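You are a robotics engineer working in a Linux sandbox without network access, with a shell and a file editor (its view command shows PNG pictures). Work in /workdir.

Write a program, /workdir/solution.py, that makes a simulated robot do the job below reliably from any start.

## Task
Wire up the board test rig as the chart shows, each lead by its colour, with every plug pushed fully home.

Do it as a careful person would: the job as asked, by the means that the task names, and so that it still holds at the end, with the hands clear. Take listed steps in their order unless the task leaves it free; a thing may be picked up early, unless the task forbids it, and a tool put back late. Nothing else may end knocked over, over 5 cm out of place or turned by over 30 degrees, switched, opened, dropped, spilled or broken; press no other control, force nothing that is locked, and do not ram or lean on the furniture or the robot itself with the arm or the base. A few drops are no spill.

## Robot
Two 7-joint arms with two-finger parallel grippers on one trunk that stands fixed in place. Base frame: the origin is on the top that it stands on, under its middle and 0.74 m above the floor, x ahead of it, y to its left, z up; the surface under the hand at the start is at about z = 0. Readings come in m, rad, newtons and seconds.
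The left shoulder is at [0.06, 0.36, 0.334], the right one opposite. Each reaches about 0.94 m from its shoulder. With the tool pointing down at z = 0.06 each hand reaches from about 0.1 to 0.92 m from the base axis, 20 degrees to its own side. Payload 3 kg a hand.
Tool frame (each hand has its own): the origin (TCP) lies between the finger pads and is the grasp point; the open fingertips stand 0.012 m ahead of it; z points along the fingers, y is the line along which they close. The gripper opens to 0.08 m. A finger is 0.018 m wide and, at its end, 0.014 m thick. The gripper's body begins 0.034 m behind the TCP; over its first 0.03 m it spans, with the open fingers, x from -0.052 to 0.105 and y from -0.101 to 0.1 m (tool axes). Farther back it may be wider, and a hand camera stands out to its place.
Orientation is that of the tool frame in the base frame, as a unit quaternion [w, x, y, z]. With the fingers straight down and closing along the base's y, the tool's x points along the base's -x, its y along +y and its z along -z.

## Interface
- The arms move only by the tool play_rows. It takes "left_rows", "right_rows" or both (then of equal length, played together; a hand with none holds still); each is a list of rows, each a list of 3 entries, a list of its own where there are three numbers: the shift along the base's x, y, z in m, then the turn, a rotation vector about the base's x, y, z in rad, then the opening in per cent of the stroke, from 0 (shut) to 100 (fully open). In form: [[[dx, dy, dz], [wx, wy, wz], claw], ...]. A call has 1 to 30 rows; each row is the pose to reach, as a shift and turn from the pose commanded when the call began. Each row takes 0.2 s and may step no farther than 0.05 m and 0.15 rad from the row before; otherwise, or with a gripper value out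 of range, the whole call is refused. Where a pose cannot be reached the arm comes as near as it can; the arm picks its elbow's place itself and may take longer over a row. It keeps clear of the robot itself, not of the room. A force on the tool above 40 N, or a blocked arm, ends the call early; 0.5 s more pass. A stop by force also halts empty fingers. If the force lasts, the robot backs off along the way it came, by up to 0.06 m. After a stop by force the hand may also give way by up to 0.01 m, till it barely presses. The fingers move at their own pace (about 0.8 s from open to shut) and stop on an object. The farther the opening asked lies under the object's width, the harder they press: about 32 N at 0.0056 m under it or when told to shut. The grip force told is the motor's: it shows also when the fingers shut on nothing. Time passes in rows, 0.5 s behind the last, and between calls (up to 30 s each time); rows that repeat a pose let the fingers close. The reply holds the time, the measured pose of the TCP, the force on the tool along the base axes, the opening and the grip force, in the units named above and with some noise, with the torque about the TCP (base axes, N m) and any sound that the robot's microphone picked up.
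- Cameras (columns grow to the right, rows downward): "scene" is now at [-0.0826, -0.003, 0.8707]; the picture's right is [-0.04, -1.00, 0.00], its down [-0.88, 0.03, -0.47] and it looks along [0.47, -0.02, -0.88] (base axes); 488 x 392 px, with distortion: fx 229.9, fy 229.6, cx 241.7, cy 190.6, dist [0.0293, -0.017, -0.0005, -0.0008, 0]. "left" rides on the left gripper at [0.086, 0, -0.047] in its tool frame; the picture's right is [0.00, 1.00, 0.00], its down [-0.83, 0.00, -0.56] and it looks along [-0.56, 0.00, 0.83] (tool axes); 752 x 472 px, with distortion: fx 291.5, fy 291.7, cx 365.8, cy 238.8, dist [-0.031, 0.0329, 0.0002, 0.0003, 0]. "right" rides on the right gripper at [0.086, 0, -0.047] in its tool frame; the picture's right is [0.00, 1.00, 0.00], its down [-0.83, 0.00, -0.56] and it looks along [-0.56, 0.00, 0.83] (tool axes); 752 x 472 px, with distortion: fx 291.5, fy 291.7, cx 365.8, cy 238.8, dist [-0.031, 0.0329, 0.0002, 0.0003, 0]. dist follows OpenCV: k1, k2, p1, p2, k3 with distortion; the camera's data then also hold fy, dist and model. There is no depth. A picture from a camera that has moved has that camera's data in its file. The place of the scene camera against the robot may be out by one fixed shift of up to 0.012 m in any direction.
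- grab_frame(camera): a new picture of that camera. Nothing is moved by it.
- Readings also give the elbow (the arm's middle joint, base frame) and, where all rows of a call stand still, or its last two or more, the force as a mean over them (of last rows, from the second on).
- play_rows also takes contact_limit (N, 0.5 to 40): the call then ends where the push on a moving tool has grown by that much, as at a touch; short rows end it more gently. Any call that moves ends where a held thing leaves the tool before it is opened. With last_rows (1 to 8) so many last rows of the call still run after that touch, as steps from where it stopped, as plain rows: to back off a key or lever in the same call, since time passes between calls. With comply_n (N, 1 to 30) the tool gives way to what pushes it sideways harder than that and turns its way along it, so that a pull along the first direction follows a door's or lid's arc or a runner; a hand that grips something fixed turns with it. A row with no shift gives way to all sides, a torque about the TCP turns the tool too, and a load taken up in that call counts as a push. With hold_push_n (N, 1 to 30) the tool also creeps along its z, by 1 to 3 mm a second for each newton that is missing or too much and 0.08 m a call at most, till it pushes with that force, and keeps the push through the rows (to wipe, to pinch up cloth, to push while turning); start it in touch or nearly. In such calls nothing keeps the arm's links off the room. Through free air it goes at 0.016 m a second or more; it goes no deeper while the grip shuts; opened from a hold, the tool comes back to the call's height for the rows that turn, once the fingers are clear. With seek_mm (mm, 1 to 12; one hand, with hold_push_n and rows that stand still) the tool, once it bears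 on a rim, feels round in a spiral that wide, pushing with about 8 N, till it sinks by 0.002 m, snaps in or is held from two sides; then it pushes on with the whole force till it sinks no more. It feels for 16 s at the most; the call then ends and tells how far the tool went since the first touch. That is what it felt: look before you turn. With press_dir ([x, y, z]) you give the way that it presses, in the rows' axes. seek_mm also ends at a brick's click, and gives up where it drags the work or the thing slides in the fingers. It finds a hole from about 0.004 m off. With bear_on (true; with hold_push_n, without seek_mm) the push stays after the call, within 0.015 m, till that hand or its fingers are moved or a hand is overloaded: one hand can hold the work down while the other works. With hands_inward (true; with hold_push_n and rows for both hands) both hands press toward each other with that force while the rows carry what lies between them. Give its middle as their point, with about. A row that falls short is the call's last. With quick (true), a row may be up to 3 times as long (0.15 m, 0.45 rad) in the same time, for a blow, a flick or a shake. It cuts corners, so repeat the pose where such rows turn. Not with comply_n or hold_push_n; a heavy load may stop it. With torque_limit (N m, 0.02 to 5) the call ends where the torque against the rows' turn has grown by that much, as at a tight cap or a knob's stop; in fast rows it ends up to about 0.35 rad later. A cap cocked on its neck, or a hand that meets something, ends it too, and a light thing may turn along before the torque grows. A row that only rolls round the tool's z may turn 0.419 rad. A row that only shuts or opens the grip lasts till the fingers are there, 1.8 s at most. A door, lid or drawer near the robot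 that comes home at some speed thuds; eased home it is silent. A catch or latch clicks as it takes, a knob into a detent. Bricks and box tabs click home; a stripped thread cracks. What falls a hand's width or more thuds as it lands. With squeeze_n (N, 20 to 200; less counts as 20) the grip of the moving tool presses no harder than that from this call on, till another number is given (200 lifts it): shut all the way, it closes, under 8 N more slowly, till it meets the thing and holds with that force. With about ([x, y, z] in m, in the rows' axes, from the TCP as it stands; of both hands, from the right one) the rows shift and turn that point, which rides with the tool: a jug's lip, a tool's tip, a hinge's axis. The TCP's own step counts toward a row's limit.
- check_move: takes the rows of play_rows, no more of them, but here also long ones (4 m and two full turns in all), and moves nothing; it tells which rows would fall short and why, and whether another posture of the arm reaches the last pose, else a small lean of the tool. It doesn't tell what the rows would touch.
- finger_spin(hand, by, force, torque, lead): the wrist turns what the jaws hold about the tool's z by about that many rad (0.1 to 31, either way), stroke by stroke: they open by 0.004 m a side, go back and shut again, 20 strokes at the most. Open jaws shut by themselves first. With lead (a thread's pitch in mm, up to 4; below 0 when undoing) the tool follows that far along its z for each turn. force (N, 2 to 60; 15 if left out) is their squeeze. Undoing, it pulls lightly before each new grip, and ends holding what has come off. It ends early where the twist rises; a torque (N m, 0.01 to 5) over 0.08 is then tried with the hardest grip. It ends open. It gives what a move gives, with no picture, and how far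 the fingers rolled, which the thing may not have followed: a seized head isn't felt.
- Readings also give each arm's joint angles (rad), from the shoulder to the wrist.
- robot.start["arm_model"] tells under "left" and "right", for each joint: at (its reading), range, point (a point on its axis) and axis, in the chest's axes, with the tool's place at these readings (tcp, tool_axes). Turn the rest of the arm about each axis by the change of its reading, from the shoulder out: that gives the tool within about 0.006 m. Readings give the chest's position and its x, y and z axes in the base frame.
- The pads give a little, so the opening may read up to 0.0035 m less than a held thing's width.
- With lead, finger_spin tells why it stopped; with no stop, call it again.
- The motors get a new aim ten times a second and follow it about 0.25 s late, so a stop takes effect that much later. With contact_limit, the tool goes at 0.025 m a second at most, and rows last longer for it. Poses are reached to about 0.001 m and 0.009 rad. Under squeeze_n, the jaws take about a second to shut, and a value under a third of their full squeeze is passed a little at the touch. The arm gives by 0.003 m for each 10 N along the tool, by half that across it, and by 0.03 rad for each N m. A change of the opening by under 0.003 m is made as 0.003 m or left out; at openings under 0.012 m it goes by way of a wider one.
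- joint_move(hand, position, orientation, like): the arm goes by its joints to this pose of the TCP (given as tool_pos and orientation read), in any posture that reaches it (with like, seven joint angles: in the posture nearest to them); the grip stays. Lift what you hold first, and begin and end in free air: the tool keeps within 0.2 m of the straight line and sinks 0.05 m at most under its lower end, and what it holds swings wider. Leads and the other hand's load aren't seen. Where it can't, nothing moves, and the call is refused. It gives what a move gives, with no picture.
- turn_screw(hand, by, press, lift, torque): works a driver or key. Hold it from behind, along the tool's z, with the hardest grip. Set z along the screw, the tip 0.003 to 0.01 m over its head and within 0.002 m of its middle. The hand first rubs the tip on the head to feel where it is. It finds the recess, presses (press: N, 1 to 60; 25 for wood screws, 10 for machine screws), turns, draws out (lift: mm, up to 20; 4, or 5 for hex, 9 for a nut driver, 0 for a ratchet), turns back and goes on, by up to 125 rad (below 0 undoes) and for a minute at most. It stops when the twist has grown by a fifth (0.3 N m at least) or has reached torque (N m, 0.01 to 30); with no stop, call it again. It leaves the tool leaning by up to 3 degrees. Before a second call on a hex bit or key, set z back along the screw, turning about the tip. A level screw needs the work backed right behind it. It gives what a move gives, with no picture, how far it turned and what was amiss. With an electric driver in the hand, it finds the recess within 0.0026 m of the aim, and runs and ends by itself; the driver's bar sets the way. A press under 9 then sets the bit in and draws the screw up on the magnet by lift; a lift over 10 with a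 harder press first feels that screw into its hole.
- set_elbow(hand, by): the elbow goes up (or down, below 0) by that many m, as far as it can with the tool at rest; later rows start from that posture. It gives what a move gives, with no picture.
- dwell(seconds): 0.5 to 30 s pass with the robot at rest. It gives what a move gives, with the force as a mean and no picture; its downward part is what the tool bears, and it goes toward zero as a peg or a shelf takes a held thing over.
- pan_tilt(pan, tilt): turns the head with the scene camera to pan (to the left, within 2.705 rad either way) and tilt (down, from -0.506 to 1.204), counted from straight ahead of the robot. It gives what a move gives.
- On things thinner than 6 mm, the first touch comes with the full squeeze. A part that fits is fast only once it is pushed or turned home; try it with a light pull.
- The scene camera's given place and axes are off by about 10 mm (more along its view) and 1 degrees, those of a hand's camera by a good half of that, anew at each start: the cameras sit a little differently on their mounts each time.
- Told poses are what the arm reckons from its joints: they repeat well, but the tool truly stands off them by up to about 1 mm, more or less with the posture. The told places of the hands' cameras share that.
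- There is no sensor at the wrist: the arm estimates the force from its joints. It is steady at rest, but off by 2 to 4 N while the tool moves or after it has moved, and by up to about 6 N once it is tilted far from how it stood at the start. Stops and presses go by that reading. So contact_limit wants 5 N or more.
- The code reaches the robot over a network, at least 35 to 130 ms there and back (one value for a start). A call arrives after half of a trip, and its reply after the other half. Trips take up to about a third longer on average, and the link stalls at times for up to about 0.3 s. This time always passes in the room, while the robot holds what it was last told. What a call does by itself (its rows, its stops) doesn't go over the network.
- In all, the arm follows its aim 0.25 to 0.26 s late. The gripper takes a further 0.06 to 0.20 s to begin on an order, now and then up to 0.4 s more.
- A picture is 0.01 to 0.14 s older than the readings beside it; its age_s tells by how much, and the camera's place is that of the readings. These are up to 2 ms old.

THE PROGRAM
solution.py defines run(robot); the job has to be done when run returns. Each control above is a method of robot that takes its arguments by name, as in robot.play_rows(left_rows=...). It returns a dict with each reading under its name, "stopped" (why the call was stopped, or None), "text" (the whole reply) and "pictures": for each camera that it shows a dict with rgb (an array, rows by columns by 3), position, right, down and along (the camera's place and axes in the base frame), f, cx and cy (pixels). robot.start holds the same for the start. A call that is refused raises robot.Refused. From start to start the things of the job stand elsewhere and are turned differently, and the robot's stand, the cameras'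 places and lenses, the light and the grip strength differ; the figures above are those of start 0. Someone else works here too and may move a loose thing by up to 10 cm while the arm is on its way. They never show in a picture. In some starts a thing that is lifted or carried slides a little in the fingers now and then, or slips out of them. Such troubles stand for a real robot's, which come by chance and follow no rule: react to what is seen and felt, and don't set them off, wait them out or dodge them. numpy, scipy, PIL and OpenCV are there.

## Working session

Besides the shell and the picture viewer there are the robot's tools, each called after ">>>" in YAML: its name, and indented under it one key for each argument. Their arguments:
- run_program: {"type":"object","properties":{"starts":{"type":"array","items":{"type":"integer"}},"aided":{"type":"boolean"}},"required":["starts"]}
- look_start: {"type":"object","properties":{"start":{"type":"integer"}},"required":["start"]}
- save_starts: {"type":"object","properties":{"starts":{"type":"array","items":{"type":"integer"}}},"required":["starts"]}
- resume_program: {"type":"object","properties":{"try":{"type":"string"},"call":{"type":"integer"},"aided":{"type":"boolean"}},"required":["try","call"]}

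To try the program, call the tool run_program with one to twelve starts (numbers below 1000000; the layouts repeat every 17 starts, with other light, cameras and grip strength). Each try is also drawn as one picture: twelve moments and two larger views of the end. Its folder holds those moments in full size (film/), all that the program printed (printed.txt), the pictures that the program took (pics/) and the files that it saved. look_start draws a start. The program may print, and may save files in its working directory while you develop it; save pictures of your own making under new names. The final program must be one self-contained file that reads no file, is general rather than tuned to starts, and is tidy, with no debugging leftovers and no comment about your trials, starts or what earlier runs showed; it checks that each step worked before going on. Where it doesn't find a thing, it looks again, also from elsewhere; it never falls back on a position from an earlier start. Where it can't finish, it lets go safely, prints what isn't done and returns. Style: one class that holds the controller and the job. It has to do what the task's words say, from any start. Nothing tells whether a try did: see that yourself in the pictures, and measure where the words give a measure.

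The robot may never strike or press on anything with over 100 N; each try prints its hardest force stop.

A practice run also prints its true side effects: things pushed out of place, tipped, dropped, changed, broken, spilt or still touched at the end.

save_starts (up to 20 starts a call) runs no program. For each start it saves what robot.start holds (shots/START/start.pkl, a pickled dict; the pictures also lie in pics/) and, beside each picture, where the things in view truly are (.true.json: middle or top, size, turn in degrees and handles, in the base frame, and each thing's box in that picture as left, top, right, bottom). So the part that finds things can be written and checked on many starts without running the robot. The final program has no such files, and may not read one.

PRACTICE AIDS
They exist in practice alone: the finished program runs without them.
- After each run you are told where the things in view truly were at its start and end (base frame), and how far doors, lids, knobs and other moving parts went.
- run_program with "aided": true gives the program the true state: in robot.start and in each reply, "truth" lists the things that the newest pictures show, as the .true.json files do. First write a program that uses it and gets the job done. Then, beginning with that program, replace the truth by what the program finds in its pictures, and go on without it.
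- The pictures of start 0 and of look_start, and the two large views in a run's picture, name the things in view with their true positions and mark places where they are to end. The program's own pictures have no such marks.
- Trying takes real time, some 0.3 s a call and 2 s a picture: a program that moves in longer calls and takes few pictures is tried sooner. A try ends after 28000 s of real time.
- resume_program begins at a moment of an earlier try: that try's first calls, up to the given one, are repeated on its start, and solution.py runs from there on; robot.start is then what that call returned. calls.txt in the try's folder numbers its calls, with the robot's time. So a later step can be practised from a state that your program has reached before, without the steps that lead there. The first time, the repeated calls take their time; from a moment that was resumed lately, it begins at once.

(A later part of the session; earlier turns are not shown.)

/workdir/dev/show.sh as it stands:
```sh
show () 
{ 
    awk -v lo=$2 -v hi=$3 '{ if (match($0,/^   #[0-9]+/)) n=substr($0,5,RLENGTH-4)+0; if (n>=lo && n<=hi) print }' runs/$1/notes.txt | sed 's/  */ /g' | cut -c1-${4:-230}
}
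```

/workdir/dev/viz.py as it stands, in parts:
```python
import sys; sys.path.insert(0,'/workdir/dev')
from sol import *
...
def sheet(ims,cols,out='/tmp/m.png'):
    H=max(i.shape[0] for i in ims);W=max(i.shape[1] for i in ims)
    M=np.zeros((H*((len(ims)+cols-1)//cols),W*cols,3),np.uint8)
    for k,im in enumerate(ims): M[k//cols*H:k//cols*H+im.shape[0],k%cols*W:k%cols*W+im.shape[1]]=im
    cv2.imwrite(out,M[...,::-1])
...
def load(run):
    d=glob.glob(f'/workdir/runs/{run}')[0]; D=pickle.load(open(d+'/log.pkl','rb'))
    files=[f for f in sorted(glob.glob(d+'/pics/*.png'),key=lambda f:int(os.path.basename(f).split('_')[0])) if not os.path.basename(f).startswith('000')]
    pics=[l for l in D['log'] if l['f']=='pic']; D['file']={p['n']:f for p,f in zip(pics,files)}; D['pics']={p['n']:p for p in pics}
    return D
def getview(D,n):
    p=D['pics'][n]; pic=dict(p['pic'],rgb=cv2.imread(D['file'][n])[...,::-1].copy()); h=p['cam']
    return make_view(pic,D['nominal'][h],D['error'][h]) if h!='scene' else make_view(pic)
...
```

View /tmp/m.png

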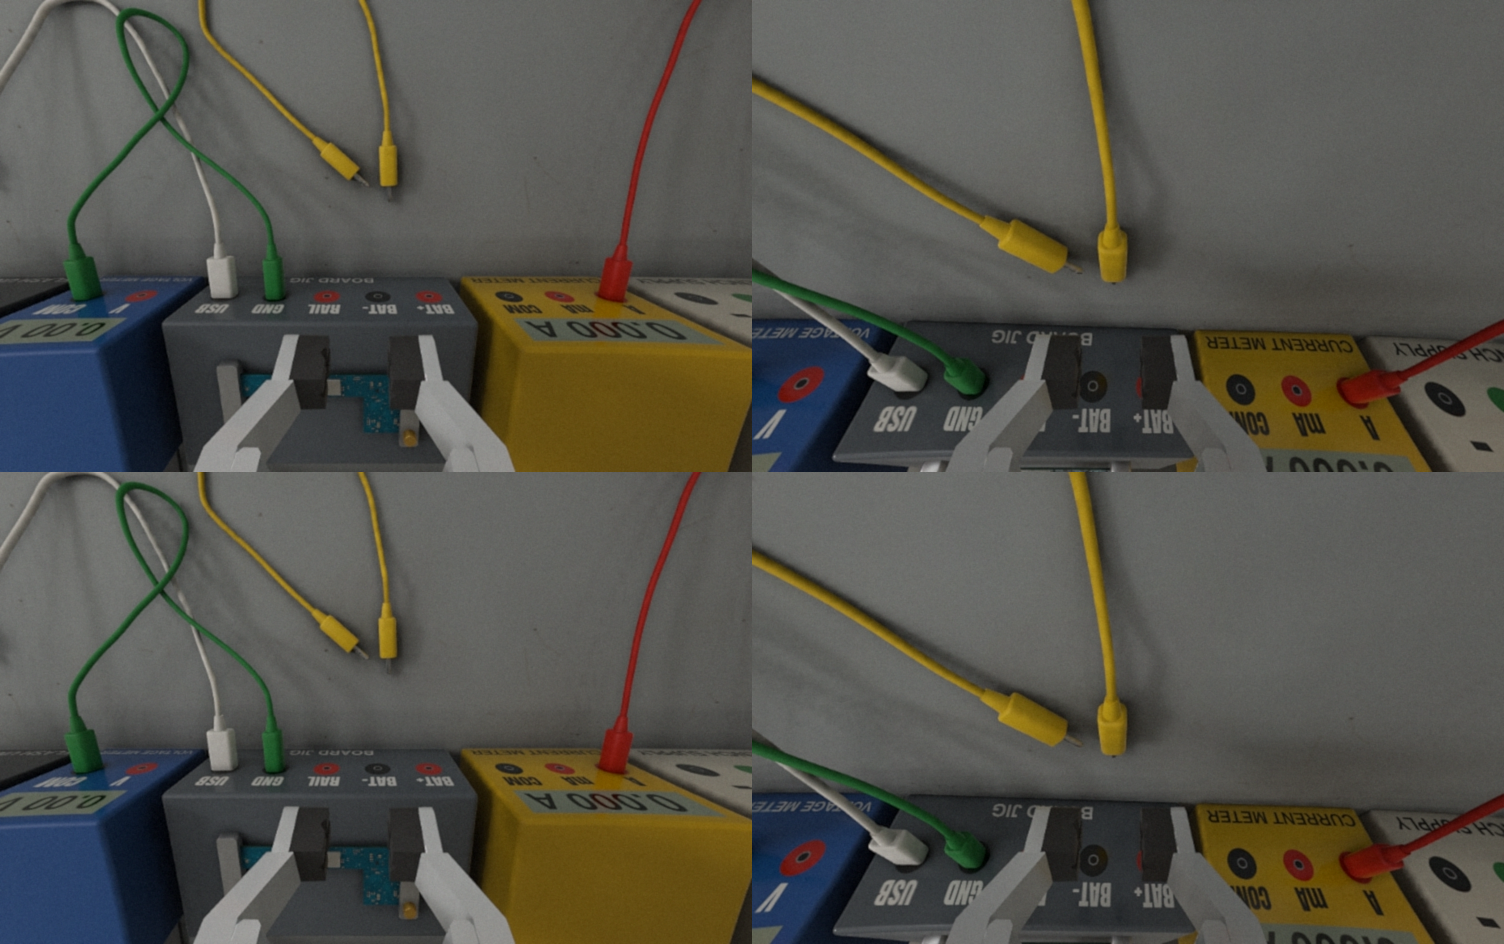

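```bash
cd /workdir; sed -n 20,40p dev/viz.py; cat > dev/pics.py <<'E'
import sys; sys.path.insert(0,'/workdir/dev')
from viz import *
D=load(sys.argv[1]); ims=[]
for n in map(int,sys.argv[2:]):
    im=getview(D,n).rgb.copy(); im=np.clip(im*(120/np.median(im)),0,255).astype(np.uint8); cv2.putText(im,str(n),(5,25),0,.8,(255,0,255),2); ims.append(im)
sheet(ims,2)
E
python3 dev/pics.py 029_start32 464 485 487 494
```

```text
import pickle,glob,os
np.set_printoptions(precision=1,suppress=True,linewidth=200)
def load(run):
    d=glob.glob(f'/workdir/runs/{run}')[0]; D=pickle.load(open(d+'/log.pkl','rb'))
    files=[f for f in sorted(glob.glob(d+'/pics/*.png'),key=lambda f:int(os.path.basename(f).split('_')[0])) if not os.path.basename(f).startswith('000')]
    pics=[l for l in D['log'] if l['f']=='pic']; D['file']={p['n']:f for p,f in zip(pics,files)}; D['pics']={p['n']:p for p in pics}
    return D
def getview(D,n):
    p=D['pics'][n]; pic=dict(p['pic'],rgb=cv2.imread(D['file'][n])[...,::-1].copy()); h=p['cam']
    return make_view(pic,D['nominal'][h],D['error'][h]) if h!='scene' else make_view(pic)
def getbench(D,n,plugged=()):
    rig=D['rigs'][D['pics'][n]['cam']]; return bench_map(getview(D,n),rig,plugged),rig
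```

View /tmp/m.png

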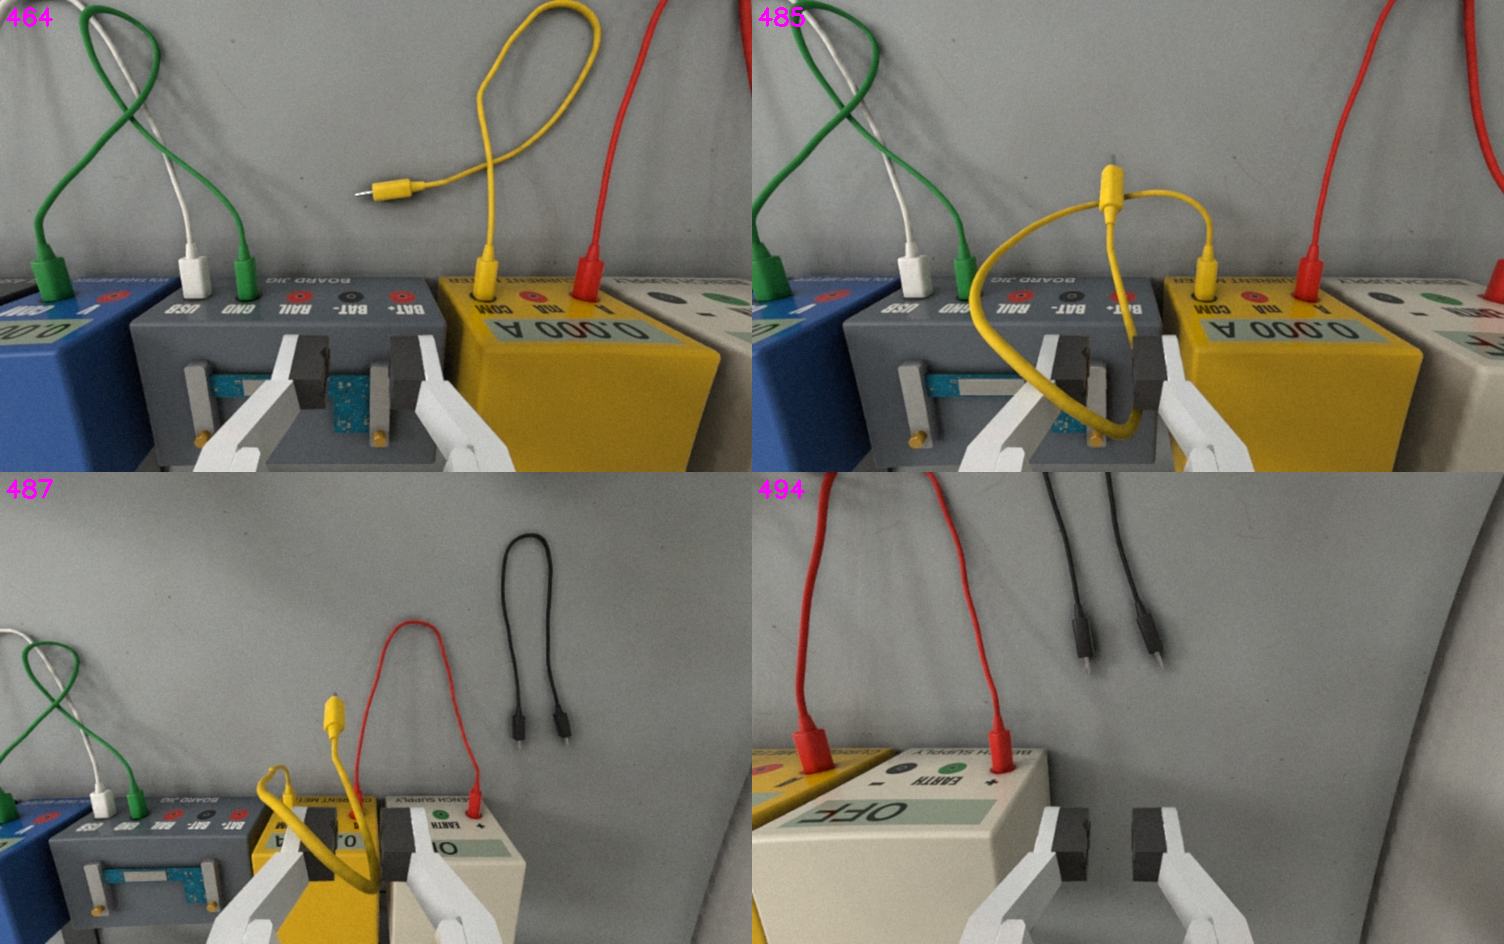

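```bash
cd /workdir; cat src/f_plug.py
```

```text
# ---------------------------------------------------------------- seeing the plugs

def body_points(shape):
    """Points on a plug's body, a box with rounded edges, in the plug's frame."""
    normals = box_points((-1, 1), (-1, 1), (-1, 1), 0.9)
    normals /= np.linalg.norm(normals, axis=1, keepdims=True)
    normals = np.vstack([normals, np.eye(3), -np.eye(3)])
    corners = box_points((EDGE_RADIUS - BODY_LENGTH, -EDGE_RADIUS),
                         np.array([-1, 1]) * (shape.half_width - EDGE_RADIUS),
                         np.array([-1, 1]) * (shape.half_height - EDGE_RADIUS), 1.0)
    return (corners[:, None] + EDGE_RADIUS * normals).reshape(-1, 3)


def outline(view, pose, shape, count=72):
    """Points of the body's outline (plug's frame) with their outward normals in the picture."""
    points = body_points(shape)
    pixels = project(view, place(pose, points))
    hull = cv2.convexHull(pixels.astype(np.float32), returnPoints=False)[:, 0]
    hull = np.r_[hull, hull[0]]
    way = np.r_[0, np.cumsum(np.linalg.norm(np.diff(pixels[hull], axis=0), axis=1))]
    stops = np.linspace(0, way[-1], count, endpoint=False)
    points = np.column_stack([np.interp(stops, way, axis) for axis in points[hull].T])
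    pixels = project(view, place(pose, points))
    normals = (np.roll(pixels, -1, 0) - np.roll(pixels, 1, 0))[:, ::-1] * [1, -1]
    normals /= np.linalg.norm(normals, axis=1, keepdims=True) + 1e-9
    boot = place(pose, [[-BODY_LENGTH, 0, 0], [-BODY_LENGTH - BOOT_LENGTH - 0.006, 0, -0.001]])
    boot_radius = 0.0038 * view.lens[0, 0] / max(within(view.pose, boot[0])[2], 0.02)
    free = (segment_distance(pixels, *project(view, boot)) > boot_radius) & in_picture(view, pixels)
    return points[free], normals[free]


def edge_drops(share, pixels, normals, span):
    """How steeply the share falls outward at offsets of up to span pixels from each outline point."""
    offsets = np.arange(-span - 1, span + 1.01, 0.25)
    profiles = sample(share, pixels[:, None] + offsets[:, None] * normals[:, None])
    return offsets[4:-4], profiles[:, :-8] - profiles[:, 8:]


def fit_plug(view, grey, colour, pose, spread, reach):
    """Moves a plug's pose till its outline lies on the edges in a picture.

    spread is how far the pose may be off along and about the plug's axes, and reach how many
    pixels off the plug is looked for. Gives the pose and which points of the outline fit.
    """
    def moved(step):
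        pivot = np.array([-BODY_LENGTH / 2, 0, 0])
        rotation = turn(step[3:] * spread[3:])
        return compose(pose, (pivot + step[:3] * spread[:3] - rotation @ pivot, rotation))

    share = colour_share(view.rgb, grey, colour, shades=True)
    step, spread = np.zeros(6), np.asarray(spread, float)
    for span in (None, 3.0, 2.0, 1.5):
        points, normals = outline(view, moved(step), PLUGS[colour])
        if len(points) < 10:
            return pose, np.zeros(1, bool)
        pixels, rows = project(view, place(moved(step), points)), np.arange(len(points))
        offsets, drops = edge_drops(share, pixels, normals, span or reach)
        if span is None:
            shifts = box_points((-reach, reach), (-reach, reach), (0, 0), 0.5)[::2, :2]
            shifts = shifts[np.linalg.norm(shifts, axis=1) < reach]
            columns = np.round(4 * (shifts @ normals.T + reach)).astype(int)
            support = np.sqrt(np.maximum(drops - 0.04, 0))[rows, columns].sum(1)
            edges, found = pixels + shifts[support.argmax()], rows >= 0
        else:
            best = np.argmax(drops * np.exp(-0.5 * (offsets / span) ** 2), axis=1)
            weights = np.maximum(drops, 0) ** 2 * (np.abs(offsets - offsets[best, None]) < 1.3) + 1e-9
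            edges = pixels + normals * (weights @ offsets / weights.sum(1))[:, None]
            found = drops[rows, best] > 0.17

        def misfit(trial):
            return np.sum((project(view, place(moved(trial), points)) - edges) * normals, axis=1)

        def residuals(trial):
            error = misfit(trial)[found] / ((span or reach) / 2.5)
            return np.r_[np.sign(error) * np.sqrt(np.log1p(error ** 2)), trial]

        step = least_squares(residuals, step, max_nfev=8).x
    return moved(step), found & (np.abs(misfit(step)) < 1.0)


def bench_map(view, rig, plugged):
    """The bench round the camera as seen from above, 1 mm to a pixel, with the part that is in sight."""
    camera = within(rig, view.pose[0])
    reach = min(1.1 * camera[2], 0.34)
    depth = np.clip(0.16 - camera[0], 0.2, rig[0][0] - 0.13)
    grid = plane_grid(place(rig, [-0.003, camera[1] + reach, 0.007]), -0.001 * rig[1][:, 1],
                      -0.001 * rig[1][:, 0], int(2000 * reach), int(1000 * depth))
    pixels = project(view, grid)
    hidden = np.zeros(view.rgb.shape[:2], np.uint8)
    for name in plugged:
        block = box_points((-0.036, 0), (-0.009, 0.009), (-0.008, 0.008), 1.0)
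        block = project(view, place((socket_point(rig, name), rig[1]), block))
        cv2.fillConvexPoly(hidden, cv2.convexHull(block.astype(np.int32)), 1)
    under_fingers = pixels[..., 1] < view.lens[1, 2] + 0.34 * view.lens[1, 1]
    shown = in_picture(view, pixels) & under_fingers
    seen = shown & (sample(hidden, pixels, cv2.INTER_NEAREST) == 0)
    shown[-1] = shown[:, 0] = shown[:, -1] = False
    rgb = sample(view.rgb, pixels)
    tint = np.median(rgb[seen], axis=0) if seen.any() else np.ones(3)
    light = np.where(seen, rgb.mean(2), tint.mean()).astype(np.uint8)
    grey = cv2.medianBlur(light, 61)[..., None] * tint / max(tint.mean(), 1)
    inner = cv2.erode(shown.astype(np.uint8), np.ones((45, 45), np.uint8))
    return SimpleNamespace(view=view, grid=grid, rgb=rgb, seen=seen, inner=inner, grey=grey, tint=tint)


def on_map(bench, point):
    """Whether a plug at a point would show on a bench map."""
    corner = bench.grid[0, 0]
    row, column = (round((point - corner) @ (step - corner) / 1e-6) for step in (bench.grid[1, 0], bench.grid[0, 1]))
    return row < bench.inner.shape[0] and 0 <= column < bench.inner.shape[1] and bench.inner[max(row, 0), column]


def plug_pattern(shape, yaw):
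    """Weights that answer with 1 to a plug on the bench map, with its body's middle in the centre."""
    down, across = np.mgrid[-34:35, -34:35] * 0.001
    ahead = -down * np.cos(yaw) - across * np.sin(yaw)
    side = np.abs(down * np.sin(yaw) - across * np.cos(yaw))
    body = (np.abs(ahead) < 0.012) & (side < shape.half_width)
    flanks = body & (side > 0.003)
    tail = (ahead < -0.016) & (ahead > -0.032) & (side < 0.002)
    around = ((np.abs(ahead + 0.004) < 0.018) & (np.abs(side - shape.half_width - 0.008) < 0.002)
              | (np.abs(ahead - 0.023) < 0.003) & (side < shape.half_width))
    parts = ((body, 0.3), (flanks, 0.5), (tail, 0.2), (around, -0.8))
    return sum(weight * part / part.sum() for part, weight in parts).astype(np.float32)


def grey_near(bench, point):
    nearest = np.linalg.norm(bench.grid[::4, ::4] - point, axis=-1).argmin()
    return bench.grey[::4, ::4].reshape(-1, 3)[nearest]


def find_plugs(bench, rig, colour):
    """The loose plugs of one colour in a view from above, the clearest first. In doubt, a plug faces the rig."""
    shape = PLUGS[colour]
    share = colour_share(bench.rgb, bench.grey, colour) * bench.seen
    yaws = np.arange(36) * np.pi / 18
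    answers = np.array([cv2.filter2D(share, -1, plug_pattern(shape, yaw), borderType=cv2.BORDER_CONSTANT)
                        + 0.03 * (np.cos(yaw) - 1) for yaw in yaws])
    best, plugs = answers.max(0) * bench.inner, []
    for _ in range(5):
        row, column = np.unravel_index(best.argmax(), best.shape)
        score = best[row, column]
        if score < 0.3:
            break
        cv2.circle(best, (int(column), int(row)), 11, 0, -1)
        middle = np.r_[bench.grid[row, column, :2], shape.half_height]
        rotation = rig[1] @ heading(yaws[answers[:, row, column].argmax()])
        pose, fits = fit_plug(bench.view, grey_near(bench, middle), colour,
                              (middle + rotation[:, 0] * BODY_LENGTH / 2, rotation),
                              [0.004, 0.004, 0.001, 0.02, 0.02, 0.2], 5.0)
        middle = place(pose, [-BODY_LENGTH / 2, 0, 0])
        if fits.sum() > max(0.5, 1 - score) * max(len(fits), 50) and all(
                np.linalg.norm(middle - other.middle) > 0.011 for other in plugs):
            plugs.append(SimpleNamespace(colour=colour, shape=shape, pose=pose, middle=middle,
                                         clarity=score + fits.mean()))
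    return sorted(plugs, key=lambda plug: -plug.clarity)


def plug_at_socket(bench, socket, colour):
    """The plug of this colour that sticks in a socket, wholly or in part, in a view from above, or None."""
    shape, fitted = PLUGS[colour], []
    for back in (0.0, 0.006, 0.012):
        start = shifted(socket, -back * socket[1][:, 0])
        pose, fits = fit_plug(bench.view, grey_near(bench, start[0] - [0.03, 0, 0]), colour, start,
                              [0.003, 0.001, 0.0005, 0.02, 0.02, 0.05], 4.0)
        out = -within(socket, pose[0])[0]
        if fits.sum() > 0.4 * max(len(fits), 50) and -0.003 < out < shape.pin:
            fitted.append(SimpleNamespace(colour=colour, shape=shape, pose=pose, clarity=fits.mean(), out=out, bench=bench,
                                          middle=place(pose, [-BODY_LENGTH / 2, 0, 0])))
    return max(fitted, key=lambda plug: plug.clarity, default=None)


def lead_masks(bench):
    """Where each lead shows on the bench map; dark patches that only line another lead are its shadow."""
    masks = {}
    for colour in PLUGS:
        grey = cv2.dilate(bench.grey, np.ones((51, 51))) if colour == "white" else bench.grey
        score = colour_score(bench.rgb, grey, colour)
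        shares = {"black": (0.45, 0.55), "white": (0.08, 0.35)}.get(colour, (0.25, 1.0))
        least, most = np.interp(shares, (0, 1), COLOUR_SCALES[colour])
        mask = (score > np.clip(0.55 * cv2.dilate(score, np.ones((7, 7))), least, most)) & bench.seen
        masks[colour] = cv2.morphologyEx(mask.astype(np.uint8), cv2.MORPH_OPEN, np.ones((2, 2)))
    others = cv2.dilate(sum(masks.values()) - masks["black"], np.ones((13, 13)))
    count, labels = cv2.connectedComponents(masks["black"])
    masks["black"] *= np.bincount(labels[others == 0], minlength=count)[labels] > 20
    return masks


def map_leads(bench, rig, plugged):
    """For each colour, the points of the bench map that its lead covers and which of them are as wide as a plug.

    A lead that is plugged in hangs above the bench near the rig, so its points are also given at that height.
    """
    camera, leads = bench.view.pose[0], {}
    for colour, mask in lead_masks(bench).items():
        wide = cv2.morphologyEx(mask, cv2.MORPH_OPEN, cv2.getStructuringElement(cv2.MORPH_ELLIPSE, (9, 9))) > 0
        points = raised = bench.grid[mask > 0]
        hangs = colour in plugged.values()
        for _ in range(2 * hangs):
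            height = np.interp(-within(rig, raised)[:, 0], (0.045, 0.16), (SOCKET_HEIGHT, 0.007))
            raised = camera + (points - camera) * ((camera[2] - height) / (camera[2] - points[:, 2]))[:, None]
        done = list(plugged.values()).count(colour) == 2
        leads[colour] = SimpleNamespace(points=points, raised=raised, wide=wide[mask > 0] & (not done), hangs=hangs)
    return leads


def follow_cable(plug, points):
    """Frames 1 cm apart along a plug's axis and on along its cable, each facing the way to the plug's pin."""
    frames = [(place(plug.pose, [-back, 0, 0]), heading(yaw_of(plug.pose[1]))) for back in (0.014, 0.024, 0.034)]
    hidden = 0
    while len(frames) < 25 and hidden < 4:
        x, y, _ = within(frames[-1], points).T
        ahead = (np.abs(np.hypot(x, y) - 0.01) < 0.002) & (np.abs(y) < -0.7 * x)
        hidden = 0 if ahead.sum() > 3 else hidden + 1
        rotation = frames[-1][1] @ heading(0 if hidden else np.median(np.arctan(y[ahead] / x[ahead])))
        frames.append((frames[-1][0] - 0.01 * rotation[:, 0], rotation))
    return frames[:len(frames) - hidden]


def crossings(loose):
    """The pairs of colours whose loose leads cross each other."""
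    def straddles(first, second):
        along, offset = np.diff(first, axis=0)[:, None], second - first[:-1, None]
        left = along[..., 0] * offset[..., 1] > along[..., 1] * offset[..., 0]
        return left[:, 1:] != left[:, :-1]

    lines = [(colour, np.array([point for point, _ in plug.cable])) for colour in loose for plug in loose[colour]]
    return {frozenset((first, second)) for (first, a), (second, b) in itertools.combinations(lines, 2)
            if first != second and (straddles(a, b) & straddles(b, a).T).any()}


def survey_plug(plug, leads):
    """Notes a plug's cable and what is in the fingers' way near it: other plugs, lying and hanging cables."""
    shape, plug.cable, plug.crowding = plug.shape, follow_cable(plug, leads[plug.colour].points), {}
    bodies, lying, hanging = [], [], []
    for colour, lead in leads.items():
        x, y, _ = within(plug.pose, lead.points).T
        beside = (x > -BODY_LENGTH - BOOT_LENGTH) & (x < 0.003) & (np.abs(y) < shape.half_width + 0.003)
        own = (x > -0.002) & (x < shape.pin + 0.003) & (np.abs(y) < shape.half_width) & (colour in ("white", "black"))
        if colour == "black":
            own |= beside & (np.abs(y) > shape.half_width - 0.001)
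        if colour == plug.colour:
            own |= beside
            for (start, _), (end, _) in zip(plug.cable, plug.cable[1:]):
                own |= segment_distance(lead.points[:, :2], start[:2], end[:2]) < 0.005
        on_top = np.sum(beside & ~own & (np.abs(y) < 0.004)) > 15
        bodies.append(lead.points[~own & lead.wide])
        lying.append(lead.raised[~own & (lead.raised[:, 2] < 0.022)])
        hanging.append(lead.raised[~own & (lead.hangs or on_top)])
        near = ~own & (np.abs(x + GRIP_BACK) < 0.016) & (np.abs(y) < 0.026)
        plug.crowding[colour] = min(near.sum() / 100, 0.6) + min(np.sum(near & lead.wide) / 30, 1.5) + on_top
    plug.bodies, plug.lying, plug.hanging = np.vstack(bodies), np.vstack(lying), np.vstack(hanging)


def laid_plug(point):
    """What is known of a plug that has been laid down and not yet seen again."""
    return SimpleNamespace(middle=point, cable=[(point, np.eye(3))], crowding={})


def area_within(points, frame, xs, half_width):
    """How many square millimetres the points of a bench map cover in a strip along a frame's x axis."""
    x, y, _ = within(frame, points).T
    return int(np.sum((x > xs[0]) & (x < xs[1]) & (np.abs(y) < half_width)))
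```

```bash
cd /workdir; . dev/show.sh; show 029_start65 392 412 250; echo; show 029_start65 683 712 250; grep -n PAD_FRONT src/*.py
```

```text
 #392 joint l t780 -> [426. -30. 269.9] F [ 0. -1.1 -0.8] g21.1 q [ 2.1 0.6 -1.5 2.1 0.7 1.3 0.3] 
 #393 joint l t782 -> [518.3 161. 540.3] F [ 0.2 -1.5 -0.8] g21.1 q [ 2. 1. -2.2 1.9 0.8 1.5 -0.2] 
 #394 joint l t784 -> [600.1 329.1 779.7] F [ 0. -2.6 -1.7] g21.1 q [ 2.1 0.3 -2.3 1.4 0.4 1.3 -0.2] 
 #395 joint r t787 -> [ 461.5 -230.1 449. ] F [ 0.2 -0.3 1.4] g20.2 q [ 2.2 1. -2.3 2.3 0.8 1.5 -0.4] 
 #396 joint r t788 -> [ 420.1 -200. 349.7] F [2.9 0.3 2.3] g20.2 q [ 2.4 1. -2.2 2.5 0.8 1.4 -0.2] 
> carry_out (PLUG r <green [ 322.6 -113.6 8.3] yaw -94 c1.87> >voltage meter COM <at [-21. 0.] yaw 0.8 tilt 0.38 b0 l80 h112> land None cost 6.2)
> approach (<green [ 322.6 -113.6 8.3] yaw -94 c1.87>, <at [-21. 0.] yaw 0.8 tilt 0.38 b0 l80 h112>)
 #397 joint r t790 -> [ 350.7 -133.3 195.8] F [1.7 0.6 1.3] g20.2 q [ 2.7 1. -1.8 2.8 0.9 0.9 0.7] 
 #398 joint r t792 -> [ 322.8 -106. 134.7] F [2.7 0.1 1.5] g20.2 q [ 2.7 0.8 -1.5 2.7 0.8 0.7 1.3] 
 #399 play_ r t793 [ 0.3 -0.6 -70. ] -> [ 323.2 -107. 64.7] F [2.5 0.3 2.8] g0.0 q 
 #400 PIC
= fit [ 321.5 -127.6 8.3] e[ -3.6 -0. -94.5] -> [ 320.2 -126.4 7.9] e[ -2.4 -0.7 -94.5] 31/63
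= sweep_start [0. 0. 0.]
 #401 play_ r t794 [-1.3 1.5 -3.7] -> [ 321.7 -105.8 61.6] F [2.3 0.3 1.7] g0.0 q 
 #402 play_ r t796 [ 0.2 0.3 -32.6] -> [ 322.5 -105.6 28.3] F [1.7 0.4 1. ] g0.0 q 
 #403 play_ r t797 [-0.6 0.1 0.7] -> [ 321.3 -105.7 29.6] F [1.5 0.3 1.4] g0.0 q 
 #404 play_ r t799 [0. 0. 0.] -> [ 321.7 -104.9 29.4] F [1.8 1.4 1.8] g44.8 q 
= approach [ 321.9 -105.5 18.7] e[180. 21.5 131.3]
 truth [(array([ 407., -154., 40.]), 175.0, 91), (array([ 323., -115., 7.]), 86.0, 90)]
 #405 play_ r t801 [ 0.2 -0.6 -10.7] -> [ 322.1 -105.5 18.8] F [ 2.4 -1.1 2.5] g44.8 q 
 #406 play_ r t803 [0. 0. 0.] -> [ 322.3 -105.1 19.6] F [ 2. -1.2 4.4] g20.0 q STOP stopped in row 1 (right hand): the force on the tool passed its limit at 40 N (the readings are from after the stop); the commande 
!! carry_out RuntimeError('stopped in row 1 (right hand): the force on the tool passed its limit at 40 N (the readings are from after the stop); the commanded pose is now the measured one')
PRINT Trouble: stopped in row 1 (right hand): the force on the tool passed its limit at 40 N (the readings are from after the stop); the commanded pose is now the measured one
> let_go ()
 #407 play_ r t804 [ 0. 0. -1.6] -> [ 321.9 -104.3 22.5] F [ 0.3 -0.1 8.7] g9.4 q STOP stopped in row 1 (right hand): the force on the tool changed by as much as was asked; the commanded pose now lies on the row's lin 
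 #408 play_ r t806 [0. 0. 0.] -> [ 322.2 -104. 23.8] F [2.2 2. 6.1] g18.2 q 
 #409 play_ r t816 [ 0. 0. 226.2] -> [ 321.8 -105.2 246.3] F [1.3 1.4 0.2] g18.0 q [ 2.9 1.1 -1.9 2.7 0.7 1.1 1.2] 
> locate (green)
 #410 joint r t818 -> [ 379. -112.5 161.9] F [ 1.5 -0.7 2.4] g18.0 q [ 2.2 0.7 -1.6 2.5 0.9 1.2 0.1] 
 #411 joint r t819 -> [ 387.2 -112.6 150.4] F [2. 1.2 2.6] g18.0 q [ 2. 0.6 -1.5 2.4 0.8 1.2 -0. ] 
 #412 PIC
= look_down <green [ 333. -116.5 8.2] yaw -74 c1.91>
= locate <green [ 333. -116.5 8.2] yaw -74 c1.91>
> carry_out (PLUG r <green [ 333. -116.5 8.2] yaw -74 c1.91> >voltage meter COM <at [-21. 0.] yaw 0.6 tilt 0.43 b0 l3 h73> land None cost 2.6)
> approach (<green [ 333. -116.5 8.2] yaw -74 c1.91>, <at [-21. 0.] yaw 0.6 tilt 0.43 b0 l3 h73>)

 #683 play_ r t1378 [ 0. 0. 169.] -> [394. 81.3 249.7] F [ 2.1 -0.9 0.3] g21.1 q [ 2. 0.1 -1. 2.3 -0.2 0.7 1.1] 
> locate (red)
 #684 joint r t1380 -> [394.6 46.9 169.4] F [-0.6 1.5 2.4] g21.1 q [ 1.5 0.3 -0.7 2.2 0.5 0.9 0.5] 
 #685 joint r t1381 -> [394.8 38.3 150.2] F [-1.5 0.7 2.9] g21.1 q [ 1.4 0.4 -0.6 2.1 0.5 1.1 0.4] 
 #686 PIC
= look_down <red [376. 41.8 6. ] yaw 46 c1.89>
= locate <red [376. 41.8 6. ] yaw 46 c1.89>
= laying_pose (2.330, [180.1 -21.4 12.3] e[180. 0. 180.])
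= laying_pose (2.438, [180.1 -21.4 12.3] e[180. 0. 180.])
> carry_out (FETCH r <red [376. 41.8 6. ] yaw 46 c1.89> >-14 <at [-112.2 14.7] yaw -0.4 tilt 0.00 b0 l0 h0> land None cost 1.3)
> approach (<red [376. 41.8 6. ] yaw 46 c1.89>, <at [-112.2 14.7] yaw -0.4 tilt 0.00 b0 l0 h0>)
 #687 joint r t1384 -> [346.3 10. 142.7] F [ 0.5 -0.8 -1.1] g21.1 q [ 2. 0.4 -1.1 2.4 0.6 0.8 0.2] 
 #688 joint r t1386 -> [297.1 -19.1 135.6] F [0.6 1.4 2.8] g21.1 q [ 2.6 0.6 -1.5 2.6 0.9 0.7 -0.1] 
 #689 play_ r t1388 [ 0.2 0.4 -77.3] -> [297.6 -18.4 57.3] F [ 0. -0.2 2.2] g16.1 q 
 #690 play_ r t1389 [ -0.3 -0.3 -24.8] -> [297.5 -18.9 33. ] F [ 0.6 -1.7 2.4] g16.1 q 
= approach [297.3 -18.7 12.3] e[-180. 0. -155.7]
 truth [(array([407., 83., 40.]), 0.0, 90), (array([376., 44., 6.]), 46.0, 90)]
 #691 play_ r t1392 [ -0.2 0.2 -20.7] -> [297.1 -18.6 12.3] F [-8.9 -4.8 26.7] g16.1 q STOP stopped in row 13 (right hand): the force on the tool passed its limit at 40 N (the readings are from after the stop); the command 
 #692 play_ r t1394 [0. 0. 0.] -> [297. -18.5 12.3] F [-0.8 -0.4 0.9] g2.8 q 
 #693 play_ r t1397 [-41. -18.5 3. ] -> [256.3 -37.1 15.8] F [0.3 2.1 3.1] g2.8 q 
 #694 play_ r t1400 [ 0. 0. 79.2] -> [255.9 -37.3 94. ] F [ 1.4 -0.3 0.5] g2.8 q [ 2.6 0.5 -1.3 2.7 1. 0.5 -0.1] 
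> lay_down (FETCH r <red [376. 41.8 6. ] yaw 46 c1.89> >-14 <at [-112.2 14.7] yaw -0.4 tilt 0.00 b0 l0 h0> land None cost 1.3)
= laying_pose (2.438, [180.1 -21.4 12.3] e[180. 0. 180.])
 #695 play_ r t1402 [-23.8 10.6 0.7] -> [232.4 -26.1 95.6] F [2.5 0. 0.3] g2.8 q [ 2.7 0.5 -1.4 2.7 1.1 0.6 0.2] 
 #696 play_ r t1403 [-12.3 4.7 -0.6] -> [220.4 -21.3 94.5] F [0.4 0.3 2.3] g2.8 q [ 2.7 0.5 -1.4 2.7 1.1 0.6 0.4] 
 #697 play_ r t1404 [ -0.3 -0.1 -42.2] -> [219.8 -22. 51.9] F [-0.5 -0.7 2.2] g2.8 q 
 #698 play_ r t1408 [-39.7 0.6 -39.6] -> [180. -20.9 12.5] F [ 2.8 -0.7 1.2] g2.8 q 
 #699 play_ r t1409 [0. 0. 0.] -> [180.1 -20.9 12.6] F [ 1.7 -0.3 1.8] g14.6 q 
 #700 play_ r t1413 [ 0. 0. 82.4] -> [180. -21.2 94.9] F [ 1.3 -0.7 1.4] g14.6 q [ 2.9 0.4 -1.4 2.8 1. 0.5 0.5] 
 #701 play_ r t1415 [0. 0. 0.] -> [179.8 -21. 94.9] F [ 1.5 -1.1 1.4] g0.0 q 
 #702 play_ r t1416 [0. 0. 0.] -> [179.8 -21. 94.9] F [ 1.5 -1.1 1.4] g15.0 q 
 #703 play_ r t1425 [ 0. 0. 155.1] -> [180.5 -21.1 250.8] F [ 0.8 -1.2 -0.4] g15.0 q [ 1.7 -0.5 -0.5 2.8 -0.3 0.9 1.5] 
> locate (red)
 #704 joint r t1427 -> [345.3 -20.9 150.3] F [ 0.3 -0.1 1.8] g15.0 q [ 1.6 0.2 -0.8 2.4 0.5 0.9 0.4] 
 #705 PIC
= look_down <red [271.9 -22.3 7.6] yaw -2 c1.98>
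= locate <red [271.9 -22.3 7.6] yaw -2 c1.98>
> carry_out (PLUG r <red [271.9 -22.3 7.6] yaw -2 c1.98> >supply + <at [-21. 0.] yaw 0.0 tilt 0.53 b0 l0 h0> land None cost -0.2)
> approach (<red [271.9 -22.3 7.6] yaw -2 c1.98>, <at [-21. 0.] yaw 0.0 tilt 0.53 b0 l0 h0>)
 #706 joint r t1430 -> [318.3 -20.8 145.6] F [ 0.6 -1. -0.6] g15.0 q [ 1.7 0. -0.7 2.6 0.1 0.5 0.8] 
 #707 joint r t1432 -> [278.5 -21.8 137.5] F [2.7 0.9 2.4] g15.0 q [ 2.1 -0.1 -1.2 2.7 -1.1 0.5 2. ] 
 #708 joint r t1434 -> [264.2 -22.2 135. ] F [ 1.6 0.2 -0.4] g15.0 q [ 2.9 0.4 -1.7 2.9 -0.4 0.1 1.6] 
 #709 play_ r t1436 [ 0.7 0.2 -72.9] -> [265.1 -21.6 62.1] F [2.3 1.4 1.6] g22.0 q 
 #710 PIC
= fit [285.8 -22.9 7.6] e[ 0.1 0. -2.3] -> [285.7 -23. 6.1] e[ 2. -1. -2.3] 52/62
 #711 play_ r t1437 [ -0.3 -0.6 -26.7] -> [265.3 -23. 35. ] F [0. 1.5 0.8] g22.0 q 
= approach [264.8 -22.2 16.1] e[-180. 30.1 -180. ]
 truth [(array([407., 83., 40.]), 0.0, 90), (array([273., -22., 6.]), -3.0, 90)]
 #712 play_ r t1440 [ -0.5 0.8 -15.9] -> [264.6 -22.1 19.8] F [2.7 1.2 1.2] g22.0 q 
src/a_head.py:47:PAD_FRONT = np.array([0.009, 0.0, 0.001])
src/e_sock.py:97:    grid = plane_grid(PAD_FRONT - [0, 0.02, 0.004], np.array([0, 1e-4, 0]), np.array([0, 0, 5e-4]), 401, 17)
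src/e_sock.py:122:            fingers = project(trial_views[0], place(trial_views[0].tool, PAD_FRONT))[0] - middle[0]
```

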